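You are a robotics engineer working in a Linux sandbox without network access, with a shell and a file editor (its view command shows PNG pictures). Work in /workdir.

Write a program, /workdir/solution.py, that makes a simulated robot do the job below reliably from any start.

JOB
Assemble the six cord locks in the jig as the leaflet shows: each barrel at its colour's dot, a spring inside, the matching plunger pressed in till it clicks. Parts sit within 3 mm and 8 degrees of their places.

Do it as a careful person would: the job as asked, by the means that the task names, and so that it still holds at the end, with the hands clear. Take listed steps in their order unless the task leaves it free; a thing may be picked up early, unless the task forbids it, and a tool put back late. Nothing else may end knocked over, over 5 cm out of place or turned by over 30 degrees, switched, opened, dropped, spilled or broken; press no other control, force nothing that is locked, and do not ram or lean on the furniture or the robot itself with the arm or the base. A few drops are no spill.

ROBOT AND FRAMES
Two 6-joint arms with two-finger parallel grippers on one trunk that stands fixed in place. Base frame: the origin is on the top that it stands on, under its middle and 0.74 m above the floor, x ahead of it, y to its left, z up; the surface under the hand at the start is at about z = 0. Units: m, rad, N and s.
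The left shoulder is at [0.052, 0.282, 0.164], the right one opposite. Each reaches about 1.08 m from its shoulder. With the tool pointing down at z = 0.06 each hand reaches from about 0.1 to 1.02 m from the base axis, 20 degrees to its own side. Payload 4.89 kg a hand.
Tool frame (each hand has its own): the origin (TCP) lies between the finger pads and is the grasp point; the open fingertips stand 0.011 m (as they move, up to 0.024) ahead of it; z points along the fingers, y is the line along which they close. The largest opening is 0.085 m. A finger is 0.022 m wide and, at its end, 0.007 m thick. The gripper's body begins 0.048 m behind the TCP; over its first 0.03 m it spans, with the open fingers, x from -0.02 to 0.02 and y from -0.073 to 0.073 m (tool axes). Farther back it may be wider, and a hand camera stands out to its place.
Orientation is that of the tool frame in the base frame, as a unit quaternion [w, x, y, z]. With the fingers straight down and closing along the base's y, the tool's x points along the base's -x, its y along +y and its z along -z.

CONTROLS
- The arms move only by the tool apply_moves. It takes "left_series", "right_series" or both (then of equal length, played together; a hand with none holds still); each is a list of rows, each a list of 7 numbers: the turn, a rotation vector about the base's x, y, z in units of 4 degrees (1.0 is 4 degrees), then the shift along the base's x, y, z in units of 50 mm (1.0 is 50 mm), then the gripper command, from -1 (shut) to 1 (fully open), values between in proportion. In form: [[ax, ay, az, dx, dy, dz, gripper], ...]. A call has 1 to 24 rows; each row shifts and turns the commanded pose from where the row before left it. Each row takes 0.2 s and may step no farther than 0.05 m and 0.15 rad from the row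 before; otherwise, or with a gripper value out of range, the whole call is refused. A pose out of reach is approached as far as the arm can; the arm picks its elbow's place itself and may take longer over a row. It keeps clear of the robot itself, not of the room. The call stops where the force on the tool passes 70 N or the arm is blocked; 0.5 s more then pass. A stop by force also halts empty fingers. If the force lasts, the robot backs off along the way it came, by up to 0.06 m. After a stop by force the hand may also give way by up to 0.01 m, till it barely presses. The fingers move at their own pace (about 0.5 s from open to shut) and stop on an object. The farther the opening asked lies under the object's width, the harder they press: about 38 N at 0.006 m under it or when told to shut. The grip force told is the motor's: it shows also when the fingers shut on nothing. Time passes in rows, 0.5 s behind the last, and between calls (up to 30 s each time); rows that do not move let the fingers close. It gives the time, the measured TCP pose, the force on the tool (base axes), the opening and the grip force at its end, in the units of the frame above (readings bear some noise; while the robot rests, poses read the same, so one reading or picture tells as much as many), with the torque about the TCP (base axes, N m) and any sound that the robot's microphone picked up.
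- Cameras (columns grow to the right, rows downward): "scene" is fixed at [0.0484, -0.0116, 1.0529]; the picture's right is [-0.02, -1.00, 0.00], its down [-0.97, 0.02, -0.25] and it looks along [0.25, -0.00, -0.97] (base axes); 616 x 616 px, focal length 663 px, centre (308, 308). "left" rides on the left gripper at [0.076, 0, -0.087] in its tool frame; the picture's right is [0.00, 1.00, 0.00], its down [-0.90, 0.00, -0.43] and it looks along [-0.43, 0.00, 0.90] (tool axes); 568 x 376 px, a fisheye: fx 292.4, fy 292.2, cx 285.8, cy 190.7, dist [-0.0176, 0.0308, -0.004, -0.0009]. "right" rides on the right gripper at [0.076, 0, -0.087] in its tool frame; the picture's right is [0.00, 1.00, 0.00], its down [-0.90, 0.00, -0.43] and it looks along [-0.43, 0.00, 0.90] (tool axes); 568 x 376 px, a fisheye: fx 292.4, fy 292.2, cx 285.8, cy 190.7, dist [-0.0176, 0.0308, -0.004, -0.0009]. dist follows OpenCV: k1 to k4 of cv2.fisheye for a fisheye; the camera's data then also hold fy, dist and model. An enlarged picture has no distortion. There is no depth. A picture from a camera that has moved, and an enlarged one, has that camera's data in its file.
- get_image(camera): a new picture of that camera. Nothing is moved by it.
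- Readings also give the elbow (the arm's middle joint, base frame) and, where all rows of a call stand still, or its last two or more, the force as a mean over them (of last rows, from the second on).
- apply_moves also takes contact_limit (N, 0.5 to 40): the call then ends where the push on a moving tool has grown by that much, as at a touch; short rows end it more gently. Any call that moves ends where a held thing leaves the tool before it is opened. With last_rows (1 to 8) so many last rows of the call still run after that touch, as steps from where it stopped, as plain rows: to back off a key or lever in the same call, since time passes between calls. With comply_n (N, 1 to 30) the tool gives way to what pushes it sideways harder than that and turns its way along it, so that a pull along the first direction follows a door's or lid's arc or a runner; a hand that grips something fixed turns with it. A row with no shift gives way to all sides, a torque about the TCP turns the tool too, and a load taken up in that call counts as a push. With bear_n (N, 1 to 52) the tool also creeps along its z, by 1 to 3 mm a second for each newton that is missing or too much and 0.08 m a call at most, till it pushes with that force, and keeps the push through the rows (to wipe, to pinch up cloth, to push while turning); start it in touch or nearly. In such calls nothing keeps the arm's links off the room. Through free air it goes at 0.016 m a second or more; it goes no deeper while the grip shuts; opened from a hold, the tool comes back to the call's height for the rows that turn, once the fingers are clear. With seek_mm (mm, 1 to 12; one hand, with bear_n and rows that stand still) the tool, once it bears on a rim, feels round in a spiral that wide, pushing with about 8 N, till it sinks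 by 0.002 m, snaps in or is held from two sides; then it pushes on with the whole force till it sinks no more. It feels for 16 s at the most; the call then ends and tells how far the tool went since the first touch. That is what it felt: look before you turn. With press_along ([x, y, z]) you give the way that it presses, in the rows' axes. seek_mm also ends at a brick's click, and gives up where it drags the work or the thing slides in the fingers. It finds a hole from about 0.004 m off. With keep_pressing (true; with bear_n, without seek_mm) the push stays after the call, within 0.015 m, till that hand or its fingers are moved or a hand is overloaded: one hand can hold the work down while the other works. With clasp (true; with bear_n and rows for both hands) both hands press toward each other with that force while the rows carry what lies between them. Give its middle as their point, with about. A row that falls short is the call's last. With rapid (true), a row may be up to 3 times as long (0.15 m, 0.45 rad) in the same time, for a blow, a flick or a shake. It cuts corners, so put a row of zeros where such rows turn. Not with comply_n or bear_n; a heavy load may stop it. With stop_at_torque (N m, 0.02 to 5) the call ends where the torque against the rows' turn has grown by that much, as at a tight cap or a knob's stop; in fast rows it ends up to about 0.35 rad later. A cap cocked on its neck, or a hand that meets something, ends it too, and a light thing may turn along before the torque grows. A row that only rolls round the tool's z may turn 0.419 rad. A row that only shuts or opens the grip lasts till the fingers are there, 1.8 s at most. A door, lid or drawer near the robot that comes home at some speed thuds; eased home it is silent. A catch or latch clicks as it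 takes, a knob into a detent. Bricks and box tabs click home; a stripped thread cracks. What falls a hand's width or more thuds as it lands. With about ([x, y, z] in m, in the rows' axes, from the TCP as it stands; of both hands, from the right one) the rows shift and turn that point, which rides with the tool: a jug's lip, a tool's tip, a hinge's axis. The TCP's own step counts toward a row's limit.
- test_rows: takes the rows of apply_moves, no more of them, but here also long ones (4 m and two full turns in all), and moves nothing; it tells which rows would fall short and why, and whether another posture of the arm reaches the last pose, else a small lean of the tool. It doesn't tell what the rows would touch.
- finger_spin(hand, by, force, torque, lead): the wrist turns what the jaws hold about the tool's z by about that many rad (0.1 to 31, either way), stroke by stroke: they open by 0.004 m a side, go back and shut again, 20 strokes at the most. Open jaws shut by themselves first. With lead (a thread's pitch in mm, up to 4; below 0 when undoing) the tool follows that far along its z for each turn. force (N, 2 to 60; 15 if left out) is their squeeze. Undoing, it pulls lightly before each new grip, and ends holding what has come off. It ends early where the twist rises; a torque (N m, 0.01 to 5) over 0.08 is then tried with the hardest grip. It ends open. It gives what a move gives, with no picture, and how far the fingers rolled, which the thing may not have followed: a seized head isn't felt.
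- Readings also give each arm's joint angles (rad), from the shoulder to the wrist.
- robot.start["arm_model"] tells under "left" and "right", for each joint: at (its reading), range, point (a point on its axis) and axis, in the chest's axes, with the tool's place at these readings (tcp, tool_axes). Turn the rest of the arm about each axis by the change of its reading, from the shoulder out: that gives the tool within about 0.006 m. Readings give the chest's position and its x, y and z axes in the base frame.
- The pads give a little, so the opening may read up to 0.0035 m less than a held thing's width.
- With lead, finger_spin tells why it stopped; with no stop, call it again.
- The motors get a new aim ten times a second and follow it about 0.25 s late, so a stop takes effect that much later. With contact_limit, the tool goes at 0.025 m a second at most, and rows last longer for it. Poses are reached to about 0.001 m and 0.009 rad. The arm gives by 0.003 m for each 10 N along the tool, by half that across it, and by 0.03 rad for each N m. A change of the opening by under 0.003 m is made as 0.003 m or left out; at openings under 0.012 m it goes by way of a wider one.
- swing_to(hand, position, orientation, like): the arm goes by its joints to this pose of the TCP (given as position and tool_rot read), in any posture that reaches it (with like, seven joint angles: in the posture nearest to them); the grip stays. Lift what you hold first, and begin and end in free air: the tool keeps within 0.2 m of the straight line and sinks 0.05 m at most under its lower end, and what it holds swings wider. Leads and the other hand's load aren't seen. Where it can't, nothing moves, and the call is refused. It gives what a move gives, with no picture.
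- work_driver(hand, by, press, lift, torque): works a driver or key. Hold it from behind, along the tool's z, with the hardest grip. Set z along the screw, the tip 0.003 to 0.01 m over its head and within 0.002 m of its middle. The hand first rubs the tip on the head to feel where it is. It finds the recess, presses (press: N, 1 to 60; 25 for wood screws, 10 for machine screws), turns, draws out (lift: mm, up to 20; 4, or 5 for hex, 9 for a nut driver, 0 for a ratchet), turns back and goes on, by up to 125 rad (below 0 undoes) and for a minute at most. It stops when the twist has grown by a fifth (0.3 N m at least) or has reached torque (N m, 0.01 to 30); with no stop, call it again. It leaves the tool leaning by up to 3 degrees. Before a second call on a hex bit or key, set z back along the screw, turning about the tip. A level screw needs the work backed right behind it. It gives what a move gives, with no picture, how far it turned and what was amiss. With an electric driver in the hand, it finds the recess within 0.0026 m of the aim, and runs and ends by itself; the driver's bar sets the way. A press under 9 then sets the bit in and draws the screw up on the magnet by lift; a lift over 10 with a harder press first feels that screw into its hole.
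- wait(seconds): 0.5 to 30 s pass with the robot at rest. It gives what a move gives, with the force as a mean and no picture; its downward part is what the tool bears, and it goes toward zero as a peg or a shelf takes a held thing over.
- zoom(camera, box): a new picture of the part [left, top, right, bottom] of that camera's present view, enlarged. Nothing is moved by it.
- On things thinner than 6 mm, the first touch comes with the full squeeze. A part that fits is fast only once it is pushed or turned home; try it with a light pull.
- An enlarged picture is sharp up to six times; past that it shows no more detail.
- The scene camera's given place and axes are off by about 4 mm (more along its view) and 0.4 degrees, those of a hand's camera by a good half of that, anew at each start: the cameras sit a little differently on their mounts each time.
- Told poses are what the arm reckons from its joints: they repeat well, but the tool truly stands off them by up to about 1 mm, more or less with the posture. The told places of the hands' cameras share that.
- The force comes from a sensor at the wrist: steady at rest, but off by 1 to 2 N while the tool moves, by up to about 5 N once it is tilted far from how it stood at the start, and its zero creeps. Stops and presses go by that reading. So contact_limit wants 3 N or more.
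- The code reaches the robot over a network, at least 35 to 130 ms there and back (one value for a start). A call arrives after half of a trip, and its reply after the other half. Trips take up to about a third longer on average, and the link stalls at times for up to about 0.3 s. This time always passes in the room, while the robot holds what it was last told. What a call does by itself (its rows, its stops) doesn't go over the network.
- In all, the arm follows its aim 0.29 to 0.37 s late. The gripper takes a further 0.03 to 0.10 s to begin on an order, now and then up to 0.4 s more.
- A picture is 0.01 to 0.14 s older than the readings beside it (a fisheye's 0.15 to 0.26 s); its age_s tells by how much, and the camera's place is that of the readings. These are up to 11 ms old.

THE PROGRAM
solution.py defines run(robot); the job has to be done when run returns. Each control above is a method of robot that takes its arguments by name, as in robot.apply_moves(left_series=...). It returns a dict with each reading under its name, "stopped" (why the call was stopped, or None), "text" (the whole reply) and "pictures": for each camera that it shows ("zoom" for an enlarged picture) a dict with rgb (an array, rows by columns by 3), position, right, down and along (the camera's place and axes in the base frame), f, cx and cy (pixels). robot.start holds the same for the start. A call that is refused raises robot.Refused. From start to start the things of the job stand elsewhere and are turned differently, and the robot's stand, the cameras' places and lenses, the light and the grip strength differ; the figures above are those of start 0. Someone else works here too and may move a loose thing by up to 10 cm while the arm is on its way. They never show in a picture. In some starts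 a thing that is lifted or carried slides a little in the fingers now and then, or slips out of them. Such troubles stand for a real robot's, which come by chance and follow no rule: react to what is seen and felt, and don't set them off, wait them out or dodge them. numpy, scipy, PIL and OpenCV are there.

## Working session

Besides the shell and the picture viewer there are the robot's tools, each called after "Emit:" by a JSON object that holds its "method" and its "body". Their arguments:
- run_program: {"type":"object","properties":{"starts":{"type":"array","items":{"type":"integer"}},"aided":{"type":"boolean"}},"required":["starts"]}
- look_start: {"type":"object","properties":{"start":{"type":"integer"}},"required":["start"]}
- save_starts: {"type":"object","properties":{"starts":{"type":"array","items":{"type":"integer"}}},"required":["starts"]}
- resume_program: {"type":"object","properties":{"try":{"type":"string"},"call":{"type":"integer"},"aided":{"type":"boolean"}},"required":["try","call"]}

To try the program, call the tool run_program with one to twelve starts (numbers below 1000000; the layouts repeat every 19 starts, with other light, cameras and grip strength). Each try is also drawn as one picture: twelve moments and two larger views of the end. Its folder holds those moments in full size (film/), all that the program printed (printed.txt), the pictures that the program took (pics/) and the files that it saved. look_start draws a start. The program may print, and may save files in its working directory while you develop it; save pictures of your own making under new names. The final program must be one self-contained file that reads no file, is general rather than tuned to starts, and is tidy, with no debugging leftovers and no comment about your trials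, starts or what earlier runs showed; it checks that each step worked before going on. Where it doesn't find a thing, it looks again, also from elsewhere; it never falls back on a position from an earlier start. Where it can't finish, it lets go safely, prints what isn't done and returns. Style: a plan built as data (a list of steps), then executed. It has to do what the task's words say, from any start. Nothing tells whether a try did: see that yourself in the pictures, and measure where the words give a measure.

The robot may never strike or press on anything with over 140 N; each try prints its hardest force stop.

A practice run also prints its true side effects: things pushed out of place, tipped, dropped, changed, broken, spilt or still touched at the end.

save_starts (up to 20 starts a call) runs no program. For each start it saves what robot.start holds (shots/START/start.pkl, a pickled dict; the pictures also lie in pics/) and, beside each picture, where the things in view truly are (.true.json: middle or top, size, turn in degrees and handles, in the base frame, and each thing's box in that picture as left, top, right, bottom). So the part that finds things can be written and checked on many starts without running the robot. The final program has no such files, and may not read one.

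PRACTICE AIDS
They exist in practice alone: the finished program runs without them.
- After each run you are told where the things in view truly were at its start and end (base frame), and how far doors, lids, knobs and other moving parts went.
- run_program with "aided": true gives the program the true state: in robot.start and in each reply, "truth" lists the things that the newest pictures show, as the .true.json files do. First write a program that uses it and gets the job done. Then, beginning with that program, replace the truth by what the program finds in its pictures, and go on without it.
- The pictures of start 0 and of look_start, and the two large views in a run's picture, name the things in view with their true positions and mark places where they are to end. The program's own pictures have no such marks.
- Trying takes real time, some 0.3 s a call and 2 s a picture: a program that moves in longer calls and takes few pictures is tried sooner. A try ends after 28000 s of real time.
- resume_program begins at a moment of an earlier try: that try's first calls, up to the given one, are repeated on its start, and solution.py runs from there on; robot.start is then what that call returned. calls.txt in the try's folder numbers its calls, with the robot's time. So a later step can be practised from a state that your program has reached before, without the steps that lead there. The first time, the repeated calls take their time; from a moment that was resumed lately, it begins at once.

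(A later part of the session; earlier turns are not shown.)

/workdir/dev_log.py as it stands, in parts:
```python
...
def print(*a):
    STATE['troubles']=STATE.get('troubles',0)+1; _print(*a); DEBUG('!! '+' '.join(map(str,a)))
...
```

Emit:
{"method": "run_program", "body": {"starts": [226,212,213,214,215,216,217,218,221,223,227,228]}}

```text
start 226: the program ran to its end; ended at 762 s after 564 calls; force stops 0; side effects: none; picture: runs/048_start226/film.png
truly, at the start (base frame, m): red barrel middle [0.267, 0.322, 0.018], turned -82.0 degrees; red barrel middle [0.222, 0.367, 0.018], turned -104.0 degrees; blue barrel middle [0.222, 0.277, 0.018], turned -87.0 degrees; blue barrel middle [0.267, 0.367, 0.018], turned -70.0 degrees; yellow barrel middle [0.222, 0.322, 0.018], turned -96.0 degrees; small spring middle [0.331, 0.032, 0.008], turned 39.0 degrees; yellow barrel middle [0.267, 0.277, 0.018], turned -79.0 degrees; red plunger middle [0.202, -0.321, 0.017], turned -63.0 degrees; red plunger middle [0.262, -0.341, 0.017], turned -63.0 degrees; blue plunger middle [0.182, -0.126, 0.007], turned 76.0 degrees; blue plunger middle [0.242, -0.301, 0.017], turned -63.0 degrees; yellow plunger middle [0.222, -0.361, 0.017], turned -63.0 degrees; yellow plunger middle [0.394, -0.167, 0.007], turned 161.0 degrees; leaflet middle [0.512, 0.135, 0.133], turned -77.0 degrees; barrel tray middle [0.244, 0.322, 0.006], turned -90.0 degrees
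truly, at the end (base frame, m): red barrel middle [0.295, 0.087, 0.026], turned -90.0 degrees; red barrel middle [0.295, 0.132, 0.026], turned 90.0 degrees; blue barrel middle [0.295, -0.003, 0.026], turned 90.0 degrees; blue barrel middle [0.295, 0.043, 0.026], turned -89.0 degrees; yellow barrel middle [0.295, -0.093, 0.026], turned 89.0 degrees; yellow barrel middle [0.295, -0.047, 0.026], turned -86.0 degrees; red plunger middle [0.295, 0.132, 0.042], turned 89.0 degrees; red plunger middle [0.295, 0.087, 0.042], turned -89.0 degrees; blue plunger middle [0.295, 0.043, 0.042], turned -90.0 degrees; blue plunger middle [0.295, -0.003, 0.042], turned -91.0 degrees; yellow plunger middle [0.295, -0.093, 0.042], turned 90.0 degrees; yellow plunger middle [0.295, -0.047, 0.042], turned 90.0 degrees
All six cord locks are assembled.

start 212: the program ran to its end; ended at 990 s after 753 calls; force stops 0; side effects: none; picture: runs/048_start212/film.png
truly, at the start (base frame, m): red barrel middle [0.451, 0.255, 0.018], turned -87.0 degrees; red barrel middle [0.41, 0.304, 0.018], turned -109.0 degrees; small spring middle [0.155, 0.044, 0.008], turned 84.0 degrees; blue barrel middle [0.402, 0.214, 0.018], turned -92.0 degrees; small spring middle [0.268, 0.011, 0.017], turned -91.0 degrees; blue barrel middle [0.455, 0.3, 0.018], turned -75.0 degrees; small spring middle [0.203, -0.128, 0.008], turned 152.0 degrees; yellow barrel middle [0.406, 0.259, 0.018], turned -101.0 degrees; small spring middle [0.176, -0.062, 0.008], turned -164.0 degrees; yellow barrel middle [0.447, 0.21, 0.018], turned -84.0 degrees; small spring middle [0.145, -0.048, 0.008], turned -71.0 degrees; red plunger middle [0.155, -0.157, 0.007], turned -9.0 degrees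; red plunger middle [0.357, -0.365, 0.017], turned -90.0 degrees; blue plunger middle [0.229, -0.184, 0.007], turned -38.0 degrees; blue plunger middle [0.396, -0.285, 0.007], turned 92.0 degrees; yellow plunger middle [0.312, -0.365, 0.017], turned -90.0 degrees
truly, at the end (base frame, m): red barrel middle [0.345, 0.038, 0.026], turned 90.0 degrees; red barrel middle [0.345, 0.083, 0.026], turned 88.0 degrees; blue barrel middle [0.345, -0.007, 0.026], turned 87.0 degrees; blue barrel middle [0.345, -0.052, 0.026], turned -92.0 degrees; yellow barrel middle [0.345, -0.098, 0.026], turned 91.0 degrees; yellow barrel middle [0.345, -0.142, 0.026], turned -90.0 degrees; red plunger middle [0.345, 0.083, 0.042], turned -90.0 degrees; red plunger middle [0.345, 0.038, 0.042], turned -90.0 degrees; blue plunger middle [0.345, -0.007, 0.042], turned 88.0 degrees; blue plunger middle [0.345, -0.052, 0.042], turned 88.0 degrees; yellow plunger middle [0.345, -0.142, 0.042], turned -90.0 degrees; yellow plunger middle [0.345, -0.098, 0.042], turned 91.0 degrees
set the barrel in seat 3: the blue barrel is no longer there
set the plunger in seat 6: it is not in the fingers
All six cord locks are assembled.

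start 213: the program ran to its end; ended at 1012 s after 756 calls; force stops 0; side effects: none; picture: runs/048_start213/film.png
truly, at the start (base frame, m): red barrel middle [0.318, 0.35, 0.018], turned -70.0 degrees; small spring middle [0.178, 0.148, 0.008], turned 68.0 degrees; red barrel middle [0.264, 0.385, 0.018], turned -92.0 degrees; small spring middle [0.193, 0.066, 0.008], turned -178.0 degrees; blue barrel middle [0.283, 0.297, 0.018], turned -75.0 degrees; small spring middle [0.153, 0.073, 0.008], turned -117.0 degrees; blue barrel middle [0.308, 0.394, 0.018], turned -58.0 degrees; small spring middle [0.169, -0.008, 0.008], turned 81.0 degrees; yellow barrel middle [0.273, 0.341, 0.018], turned -84.0 degrees; small spring middle [0.297, 0.03, 0.008], turned 2.0 degrees; yellow barrel middle [0.327, 0.306, 0.018], turned -67.0 degrees; small spring middle [0.197, -0.001, 0.008], turned 176.0 degrees; red plunger middle [0.213, -0.11, 0.007], turned -105.0 degrees; red plunger middle [0.393, -0.297, 0.007], turned -46.0 degrees; blue plunger middle [0.312, -0.175, 0.017], turned -90.0 degrees; blue plunger middle [0.357, -0.22, 0.017], turned -90.0 degrees
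truly, at the end (base frame, m): red barrel middle [0.345, 0.182, 0.026], turned -90.0 degrees; red barrel middle [0.345, 0.137, 0.026], turned -90.0 degrees; blue barrel middle [0.345, 0.093, 0.026], turned -90.0 degrees; blue barrel middle [0.345, 0.048, 0.026], turned 90.0 degrees; yellow barrel middle [0.345, -0.042, 0.026], turned -90.0 degrees; yellow barrel middle [0.345, 0.003, 0.026], turned -94.0 degrees; red plunger middle [0.345, 0.182, 0.042], turned 88.0 degrees; red plunger middle [0.345, 0.137, 0.042], turned 90.0 degrees; blue plunger middle [0.345, 0.093, 0.042], turned -90.0 degrees; blue plunger middle [0.345, 0.048, 0.042], turned -90.0 degrees; yellow plunger middle [0.345, -0.042, 0.042], turned 90.0 degrees; yellow plunger middle [0.345, 0.003, 0.042], turned -93.0 degrees
set the plunger in seat 5: it is not in the fingers
set the plunger in seat 6: it does not go in
set the plunger in seat 6: the red plunger is no longer there
All six cord locks are assembled.

start 214: the program ran to its end; ended at 760 s after 582 calls; force stops 0; side effects: none; picture: runs/048_start214/film.png
truly, at the start (base frame, m): red barrel middle [0.327, 0.355, 0.018], turned -65.0 degrees; red barrel middle [0.271, 0.385, 0.018], turned -87.0 degrees; small spring middle [0.164, 0.168, 0.008], turned 105.0 degrees; blue barrel middle [0.297, 0.299, 0.018], turned -70.0 degrees; blue barrel middle [0.314, 0.398, 0.018], turned -53.0 degrees; yellow barrel middle [0.284, 0.342, 0.018], turned -79.0 degrees; yellow barrel middle [0.34, 0.312, 0.018], turned -62.0 degrees; red plunger middle [0.18, -0.159, 0.007], turned -164.0 degrees; red plunger middle [0.308, -0.315, 0.017], turned -90.0 degrees; blue plunger middle [0.403, -0.041, 0.007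], turned -121.0 degrees; blue plunger middle [0.378, -0.193, 0.007], turned -171.0 degrees; yellow plunger middle [0.263, -0.315, 0.017], turned -90.0 degrees; yellow plunger middle [0.339, -0.111, 0.007], turned 41.0 degrees; leaflet middle [0.535, 0.077, 0.133], turned -89.0 degrees; barrel tray middle [0.305, 0.348, 0.006], turned -73.0 degrees
truly, at the end (base frame, m): red barrel middle [0.295, 0.132, 0.026], turned 91.0 degrees; red barrel middle [0.295, 0.088, 0.026], turned -90.0 degrees; blue barrel middle [0.295, 0.043, 0.026], turned -88.0 degrees; blue barrel middle [0.295, -0.002, 0.026], turned 91.0 degrees; yellow barrel middle [0.295, -0.047, 0.026], turned -93.0 degrees; yellow barrel middle [0.295, -0.093, 0.026], turned 89.0 degrees; red plunger middle [0.295, 0.132, 0.042], turned -89.0 degrees; red plunger middle [0.295, 0.088, 0.042], turned -90.0 degrees; blue plunger middle [0.295, 0.043, 0.042], turned 90.0 degrees; blue plunger middle [0.295, -0.002, 0.042], turned 90.0 degrees; yellow plunger middle [0.295, -0.093, 0.042], turned -91.0 degrees; yellow plunger middle [0.295, -0.047, 0.042], turned 89.0 degrees
All six cord locks are assembled.

start 215: the program ran to its end; ended at 837 s after 637 calls; force stops 0; side effects: none; picture: runs/048_start215/film.png
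truly, at the start (base frame, m): red barrel middle [0.331, 0.317, 0.018], turned -88.0 degrees; red barrel middle [0.291, 0.366, 0.018], turned -110.0 degrees; small spring middle [0.189, 0.169, 0.008], turned -7.0 degrees; blue barrel middle [0.281, 0.277, 0.018], turned -93.0 degrees; small spring middle [0.142, 0.027, 0.008], turned -97.0 degrees; blue barrel middle [0.336, 0.361, 0.018], turned -76.0 degrees; yellow barrel middle [0.286, 0.321, 0.018], turned -102.0 degrees; yellow barrel middle [0.326, 0.272, 0.018], turned -85.0 degrees; red plunger middle [0.094, -0.198, 0.007], turned 111.0 degrees; red plunger middle [0.448, -0.335, 0.007], turned -72.0 degrees; blue plunger middle [0.221, -0.17, 0.007], turned 152.0 degrees; blue plunger middle [0.308, -0.27, 0.017], turned -90.0 degrees; yellow plunger middle [0.164, -0.215, 0.007], turned -3.0 degrees; yellow plunger middle [0.32, -0.161, 0.007], turned 37.0 degrees; leaflet middle [0.514, -0.02, 0.133], turned -100.0 degrees; barrel tray middle [0.309, 0.319, 0.006], turned -96.0 degrees
truly, at the end (base frame, m): red barrel middle [0.295, 0.132, 0.026], turned 87.0 degrees; red barrel middle [0.295, 0.088, 0.026], turned -91.0 degrees; blue barrel middle [0.295, -0.002, 0.026], turned 90.0 degrees; blue barrel middle [0.295, 0.043, 0.026], turned -93.0 degrees; yellow barrel middle [0.295, -0.047, 0.026], turned 87.0 degrees; yellow barrel middle [0.295, -0.092, 0.026], turned -92.0 degrees; red plunger middle [0.295, 0.088, 0.042], turned 89.0 degrees; red plunger middle [0.295, 0.132, 0.042], turned -90.0 degrees; blue plunger middle [0.295, 0.043, 0.042], turned 87.0 degrees; blue plunger middle [0.295, -0.002, 0.042], turned -89.0 degrees; yellow plunger middle [0.295, -0.092, 0.042], turned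 88.0 degrees; yellow plunger middle [0.295, -0.047, 0.042], turned 87.0 degrees
set the plunger in seat 5: the red plunger is no longer there
All six cord locks are assembled.

start 216: the program ran to its end; ended at 960 s after 694 calls; force stops 0; side effects: none; picture: runs/048_start216/film.png
truly, at the start (base frame, m): red barrel middle [0.267, 0.328, 0.018], turned -110.0 degrees; small spring middle [0.17, 0.039, 0.008], turned 63.0 degrees; red barrel middle [0.248, 0.389, 0.018], turned -132.0 degrees; small spring middle [0.169, 0.125, 0.008], turned -56.0 degrees; blue barrel middle [0.206, 0.31, 0.018], turned -115.0 degrees; small spring middle [0.116, 0.049, 0.008], turned -53.0 degrees; blue barrel middle [0.288, 0.368, 0.018], turned -98.0 degrees; small spring middle [0.221, 0.039, 0.017], turned -90.0 degrees; yellow barrel middle [0.227, 0.349, 0.018], turned -124.0 degrees; small spring middle [0.102, -0.018, 0.008], turned -5.0 degrees; yellow barrel middle [0.246, 0.289, 0.018], turned -107.0 degrees; small spring middle [0.168, -0.015, 0.008], turned -1.0 degrees; red plunger middle [0.262, -0.27, 0.017], turned -90.0 degrees; red plunger middle [0.205, -0.2, 0.007], turned 5.0 degrees; blue plunger middle [0.378, -0.118, 0.007], turned 138.0 degrees; blue plunger middle [0.378, -0.29, 0.007], turned 146.0 degrees
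truly, at the end (base frame, m): red barrel middle [0.295, 0.132, 0.026], turned -89.0 degrees; red barrel middle [0.295, 0.088, 0.026], turned -90.0 degrees; blue barrel middle [0.295, 0.043, 0.026], turned 91.0 degrees; blue barrel middle [0.295, -0.002, 0.026], turned -87.0 degrees; yellow barrel middle [0.295, -0.092, 0.026], turned -88.0 degrees; yellow barrel middle [0.295, -0.047, 0.026], turned -87.0 degrees; red plunger middle [0.295, 0.088, 0.042], turned -91.0 degrees; red plunger middle [0.295, 0.132, 0.042], turned 90.0 degrees; blue plunger middle [0.295, -0.002, 0.042], turned 90.0 degrees; blue plunger middle [0.295, 0.043, 0.042], turned 90.0 degrees; yellow plunger middle [0.295, -0.092, 0.042], turned 90.0 degrees; yellow plunger middle [0.295, -0.047, 0.042], turned 90.0 degrees
All six cord locks are assembled.

start 217: the program ran to its end; ended at 934 s after 663 calls; force stops 0; side effects: none; picture: runs/048_start217/film.png
truly, at the start (base frame, m): red barrel middle [0.259, 0.365, 0.018], turned -67.0 degrees; small spring middle [0.282, 0.228, 0.008], turned 127.0 degrees; red barrel middle [0.204, 0.397, 0.018], turned -89.0 degrees; small spring middle [0.207, 0.217, 0.008], turned -28.0 degrees; blue barrel middle [0.227, 0.31, 0.018], turned -72.0 degrees; small spring middle [0.188, 0.143, 0.008], turned -85.0 degrees; blue barrel middle [0.248, 0.408, 0.018], turned -55.0 degrees; small spring middle [0.188, 0.08, 0.008], turned 18.0 degrees; yellow barrel middle [0.215, 0.353, 0.018], turned -81.0 degrees; small spring middle [0.287, -0.068, 0.008], turned 158.0 degrees; yellow barrel middle [0.27, 0.321, 0.018], turned -64.0 degrees; small spring middle [0.256, -0.064, 0.008], turned 168.0 degrees; red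 plunger middle [0.312, -0.22, 0.017], turned -90.0 degrees; red plunger middle [0.484, -0.287, 0.007], turned -172.0 degrees; blue plunger middle [0.174, -0.069, 0.007], turned 167.0 degrees; blue plunger middle [0.413, -0.231, 0.007], turned -44.0 degrees
truly, at the end (base frame, m): red barrel middle [0.345, 0.137, 0.026], turned -89.0 degrees; red barrel middle [0.345, 0.182, 0.026], turned 90.0 degrees; blue barrel middle [0.345, 0.092, 0.026], turned -94.0 degrees; blue barrel middle [0.345, 0.048, 0.026], turned -92.0 degrees; yellow barrel middle [0.345, 0.003, 0.026], turned 88.0 degrees; yellow barrel middle [0.345, -0.042, 0.026], turned 92.0 degrees; red plunger middle [0.345, 0.137, 0.042], turned -89.0 degrees; red plunger middle [0.345, 0.182, 0.042], turned 91.0 degrees; blue plunger middle [0.345, 0.048, 0.042], turned 87.0 degrees; blue plunger middle [0.345, 0.092, 0.042], turned -91.0 degrees; yellow plunger middle [0.345, -0.042, 0.042], turned 92.0 degrees; yellow plunger middle [0.345, 0.003, 0.042], turned 88.0 degrees
All six cord locks are assembled.

start 218: the program ran to its end; ended at 1026 s after 764 calls; force stops 0; side effects: none; picture: runs/048_start218/film.png
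truly, at the start (base frame, m): red barrel middle [0.276, 0.386, 0.018], turned -69.0 degrees; small spring middle [0.091, 0.201, 0.008], turned -57.0 degrees; red barrel middle [0.222, 0.42, 0.018], turned -91.0 degrees; blue barrel middle [0.242, 0.332, 0.018], turned -74.0 degrees; blue barrel middle [0.266, 0.43, 0.018], turned -57.0 degrees; small spring middle [0.188, 0.063, 0.008], turned -149.0 degrees; yellow barrel middle [0.232, 0.376, 0.018], turned -83.0 degrees; yellow barrel middle [0.286, 0.343, 0.018], turned -66.0 degrees; red plunger middle [0.15, -0.218, 0.017], turned -90.0 degrees; red plunger middle [0.392, -0.132, 0.007], turned 46.0 degrees; blue plunger middle [0.167, -0.129, 0.007], turned 82.0 degrees; blue plunger middle [0.264, -0.206, 0.007], turned 145.0 degrees; yellow plunger middle [0.15, -0.263, 0.017], turned -90.0 degrees; yellow plunger middle [0.331, -0.038, 0.007], turned 141.0 degrees; leaflet middle [0.468, 0.165, 0.133], turned -92.0 degrees; spring holder middle [0.145, 0.07, 0.007], turned -90.0 degrees
truly, at the end (base frame, m): red barrel middle [0.245, 0.137, 0.026], turned -91.0 degrees; red barrel middle [0.245, 0.182, 0.026], turned -92.0 degrees; blue barrel middle [0.245, 0.093, 0.026], turned 92.0 degrees; blue barrel middle [0.245, 0.048, 0.026], turned 90.0 degrees; yellow barrel middle [0.245, -0.042, 0.026], turned -90.0 degrees; yellow barrel middle [0.245, 0.003, 0.026], turned 89.0 degrees; red plunger middle [0.245, 0.137, 0.042], turned -91.0 degrees; red plunger middle [0.245, 0.182, 0.042], turned -90.0 degrees; blue plunger middle [0.245, 0.093, 0.042], turned 91.0 degrees; blue plunger middle [0.245, 0.048, 0.042], turned -89.0 degrees; yellow plunger middle [0.245, -0.042, 0.042], turned -90.0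 degrees; yellow plunger middle [0.245, 0.003, 0.042], turned 89.0 degrees
set the barrel in seat 1: it is not in the fingers
All six cord locks are assembled.

start 221: the program ran to its end; ended at 1014 s after 742 calls; force stops 0; side effects: none; picture: runs/048_start221/film.png
truly, at the start (base frame, m): red barrel middle [0.268, 0.324, 0.018], turned -83.0 degrees; small spring middle [0.177, 0.158, 0.008], turned 32.0 degrees; red barrel middle [0.223, 0.369, 0.018], turned -105.0 degrees; small spring middle [0.183, 0.089, 0.008], turned 138.0 degrees; blue barrel middle [0.222, 0.28, 0.018], turned -88.0 degrees; blue barrel middle [0.268, 0.369, 0.018], turned -71.0 degrees; small spring middle [0.188, -0.009, 0.008], turned 12.0 degrees; yellow barrel middle [0.223, 0.325, 0.018], turned -97.0 degrees; small spring middle [0.152, -0.142, 0.008], turned -60.0 degrees; yellow barrel middle [0.267, 0.279, 0.018], turned -80.0 degrees; small spring middle [0.278, -0.022, 0.008], turned 164.0 degrees; red plunger middle [0.325, -0.398, 0.007], turned 164.0 degrees; blue plunger middle [0.311, -0.063, 0.007], turned 112.0 degrees; blue plunger middle [0.25, -0.321, 0.007], turned -151.0 degrees; yellow plunger middle [0.342, -0.109, 0.007], turned -60.0 degrees; leaflet middle [0.483, 0.048, 0.133], turned -86.0 degrees
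truly, at the end (base frame, m): red barrel middle [0.245, 0.088, 0.026], turned -90.0 degrees; red barrel middle [0.245, 0.132, 0.026], turned 93.0 degrees; blue barrel middle [0.245, 0.042, 0.026], turned 94.0 degrees; blue barrel middle [0.245, -0.002, 0.026], turned 90.0 degrees; yellow barrel middle [0.245, -0.048, 0.026], turned 87.0 degrees; yellow barrel middle [0.245, -0.093, 0.026], turned -90.0 degrees; red plunger middle [0.245, 0.088, 0.042], turned 88.0 degrees; red plunger middle [0.245, 0.132, 0.042], turned -90.0 degrees; blue plunger middle [0.245, 0.042, 0.042], turned -89.0 degrees; blue plunger middle [0.245, -0.002, 0.042], turned -89.0 degrees; yellow plunger middle [0.245, -0.093, 0.042], turned -89.0 degrees; yellow plunger middle [0.245, -0.048, 0.042], turned 90.0 degrees
set the plunger in seat 4: it is not in the fingers
All six cord locks are assembled.

start 223: the program ran to its end; ended at 1118 s after 821 calls; force stops 0; side effects: none; picture: runs/048_start223/film.png
truly, at the start (base frame, m): red barrel middle [0.25, 0.383, 0.018], turned -106.0 degrees; small spring middle [0.212, 0.179, 0.017], turned -89.0 degrees; red barrel middle [0.228, 0.443, 0.018], turned -128.0 degrees; blue barrel middle [0.191, 0.361, 0.018], turned -111.0 degrees; small spring middle [0.148, -0.016, 0.008], turned -90.0 degrees; blue barrel middle [0.269, 0.424, 0.018], turned -94.0 degrees; small spring middle [0.119, 0.055, 0.008], turned 112.0 degrees; yellow barrel middle [0.209, 0.402, 0.018], turned -120.0 degrees; small spring middle [0.167, 0.062, 0.008], turned -49.0 degrees; yellow barrel middle [0.231, 0.342, 0.018], turned -103.0 degrees; red plunger middle [0.108, -0.125, 0.007], turned 129.0 degrees; red plunger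 middle [0.307, -0.265, 0.017], turned -90.0 degrees; blue plunger middle [0.239, -0.073, 0.007], turned 131.0 degrees; blue plunger middle [0.394, -0.069, 0.007], turned 145.0 degrees; yellow plunger middle [0.143, -0.161, 0.007], turned 14.0 degrees; yellow plunger middle [0.4, 0.011, 0.007], turned -14.0 degrees
truly, at the end (base frame, m): red barrel middle [0.295, 0.137, 0.026], turned -92.0 degrees; red barrel middle [0.295, 0.182, 0.026], turned -91.0 degrees; blue barrel middle [0.295, 0.092, 0.026], turned 88.0 degrees; blue barrel middle [0.295, 0.047, 0.026], turned -89.0 degrees; yellow barrel middle [0.295, 0.003, 0.026], turned 87.0 degrees; yellow barrel middle [0.295, -0.043, 0.026], turned -91.0 degrees; red plunger middle [0.295, 0.182, 0.042], turned 88.0 degrees; red plunger middle [0.295, 0.137, 0.042], turned -90.0 degrees; blue plunger middle [0.295, 0.092, 0.042], turned -90.0 degrees; blue plunger middle [0.295, 0.047, 0.042], turned 92.0 degrees; yellow plunger middle [0.295, 0.003, 0.042], turned 89.0 degrees; yellow plunger middle [0.295, -0.043, 0.042], turned 90.0 degrees
set the plunger in seat 4: the fingers met something 2 mm too early
set the plunger in seat 6: it does not sit in its seat
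set the plunger in seat 6: the red plunger cannot be gripped where it lies
All six cord locks are assembled.

start 227: the program ran to its end; ended at 928 s after 668 calls; force stops 0; side effects: none; picture: runs/048_start227/film.png
truly, at the start (base frame, m): red barrel middle [0.281, 0.386, 0.018], turned -117.0 degrees; small spring middle [0.192, 0.14, 0.008], turned 113.0 degrees; red barrel middle [0.27, 0.449, 0.018], turned -139.0 degrees; small spring middle [0.227, 0.169, 0.008], turned 161.0 degrees; blue barrel middle [0.219, 0.375, 0.018], turned -122.0 degrees; small spring middle [0.167, 0.043, 0.008], turned -64.0 degrees; blue barrel middle [0.307, 0.423, 0.018], turned -105.0 degrees; small spring middle [0.18, 0.096, 0.008], turned -140.0 degrees; yellow barrel middle [0.244, 0.412, 0.018], turned -131.0 degrees; small spring middle [0.262, -0.028, 0.017], turned -87.0 degrees; yellow barrel middle [0.256, 0.349, 0.018], turned -114.0 degrees; small spring middle [0.206, -0.068, 0.008], turned -160.0 degrees; red plunger middle [0.312, -0.22, 0.017], turned -90.0 degrees; red plunger middle [0.457, -0.249, 0.007], turned 100.0 degrees; blue plunger middle [0.225, -0.149, 0.007], turned -132.0 degrees; blue plunger middle [0.398, -0.153, 0.007], turned -179.0 degrees
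truly, at the end (base frame, m): red barrel middle [0.345, 0.182, 0.026], turned -91.0 degrees; red barrel middle [0.345, 0.137, 0.026], turned 89.0 degrees; blue barrel middle [0.345, 0.093, 0.026], turned 95.0 degrees; blue barrel middle [0.345, 0.048, 0.026], turned 92.0 degrees; yellow barrel middle [0.345, 0.003, 0.026], turned -92.0 degrees; yellow barrel middle [0.345, -0.042, 0.026], turned -88.0 degrees; red plunger middle [0.345, 0.137, 0.042], turned -90.0 degrees; red plunger middle [0.345, 0.182, 0.042], turned 90.0 degrees; blue plunger middle [0.345, 0.093, 0.042], turned 91.0 degrees; blue plunger middle [0.345, 0.048, 0.042], turned 89.0 degrees; yellow plunger middle [0.345, -0.042, 0.042], turned 90.0 degrees; yellow plunger middle [0.345, 0.003, 0.042], turned 89.0 degrees
All six cord locks are assembled.

start 228: the program ran to its end; ended at 960 s after 714 calls; force stops 0; side effects: none; picture: runs/048_start228/film.png
truly, at the start (base frame, m): red barrel middle [0.256, 0.249, 0.018], turned -50.0 degrees; small spring middle [0.093, 0.031, 0.008], turned -34.0 degrees; red barrel middle [0.194, 0.263, 0.018], turned -72.0 degrees; small spring middle [0.127, 0.002, 0.008], turned 114.0 degrees; blue barrel middle [0.242, 0.187, 0.018], turned -55.0 degrees; small spring middle [0.127, -0.085, 0.008], turned 10.0 degrees; blue barrel middle [0.232, 0.287, 0.018], turned -38.0 degrees; small spring middle [0.129, -0.116, 0.008], turned 62.0 degrees; yellow barrel middle [0.218, 0.225, 0.018], turned -64.0 degrees; small spring middle [0.149, -0.192, 0.008], turned -96.0 degrees; yellow barrel middle [0.28, 0.211, 0.018], turned -47.0 degrees; small spring middle [0.252, -0.215, 0.008], turned -161.0 degrees; red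 plunger middle [0.234, -0.277, 0.007], turned 139.0 degrees; red plunger middle [0.527, -0.317, 0.007], turned 27.0 degrees; blue plunger middle [0.312, -0.275, 0.017], turned -90.0 degrees; blue plunger middle [0.357, -0.32, 0.017], turned -90.0 degrees
truly, at the end (base frame, m): red barrel middle [0.345, 0.083, 0.026], turned -93.0 degrees; red barrel middle [0.345, 0.038, 0.026], turned -87.0 degrees; blue barrel middle [0.345, -0.007, 0.026], turned 92.0 degrees; blue barrel middle [0.345, -0.053, 0.026], turned 90.0 degrees; yellow barrel middle [0.345, -0.097, 0.026], turned 93.0 degrees; yellow barrel middle [0.345, -0.142, 0.026], turned 93.0 degrees; red plunger middle [0.345, 0.038, 0.042], turned 90.0 degrees; red plunger middle [0.345, 0.083, 0.042], turned 89.0 degrees; blue plunger middle [0.345, -0.007, 0.042], turned -91.0 degrees; blue plunger middle [0.345, -0.053, 0.042], turned -91.0 degrees; yellow plunger middle [0.345, -0.142, 0.042], turned 92.0 degrees; yellow plunger middle [0.345, -0.097, 0.042], turned 92.0 degrees
set the plunger in seat 1: the yellow plunger cannot be gripped where it lies
set the plunger in seat 2: it is not in the fingers
All six cord locks are assembled.
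```

```bash
cd /workdir && ls runs/048_start212/film && python3 - <<'E'
import cv2,glob,numpy as np
ims=[]
for s in (226,212,213,214,215,216,217,218,221,223,227,228):
    f=sorted(glob.glob(f'runs/048_start{s}/film/*'))[-1]
    im=cv2.imread(f); print(f,im.shape)
    im=cv2.resize(im,(480,int(480*im.shape[0]/im.shape[1])),interpolation=cv2.INTER_AREA)
    cv2.putText(im,str(s),(5,20),0,0.7,(255,0,255),2); ims.append(im)
cv2.imwrite('v/ends.png',np.vstack([np.hstack(ims[k:k+4]) for k in (0,4,8)]))
E
```

```text
00_0s.png
01_38s.png
02_75s.png
03_114s.png
04_164s.png
05_227s.png
06_356s.png
07_491s.png
08_639s.png
09_748s.png
10_874s.png
11_990s.png
runs/048_start226/film/11_762s.png (400, 640, 3)
runs/048_start212/film/11_990s.png (400, 640, 3)
runs/048_start213/film/11_1012s.png (400, 640, 3)
runs/048_start214/film/11_760s.png (400, 640, 3)
runs/048_start215/film/11_837s.png (400, 640, 3)
runs/048_start216/film/11_960s.png (400, 640, 3)
runs/048_start217/film/11_934s.png (400, 640, 3)
runs/048_start218/film/11_1026s.png (400, 640, 3)
runs/048_start221/film/11_1014s.png (400, 640, 3)
runs/048_start223/film/11_1118s.png (400, 640, 3)
runs/048_start227/film/11_928s.png (400, 640, 3)
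runs/048_start228/film/11_960s.png (400, 640, 3)
```

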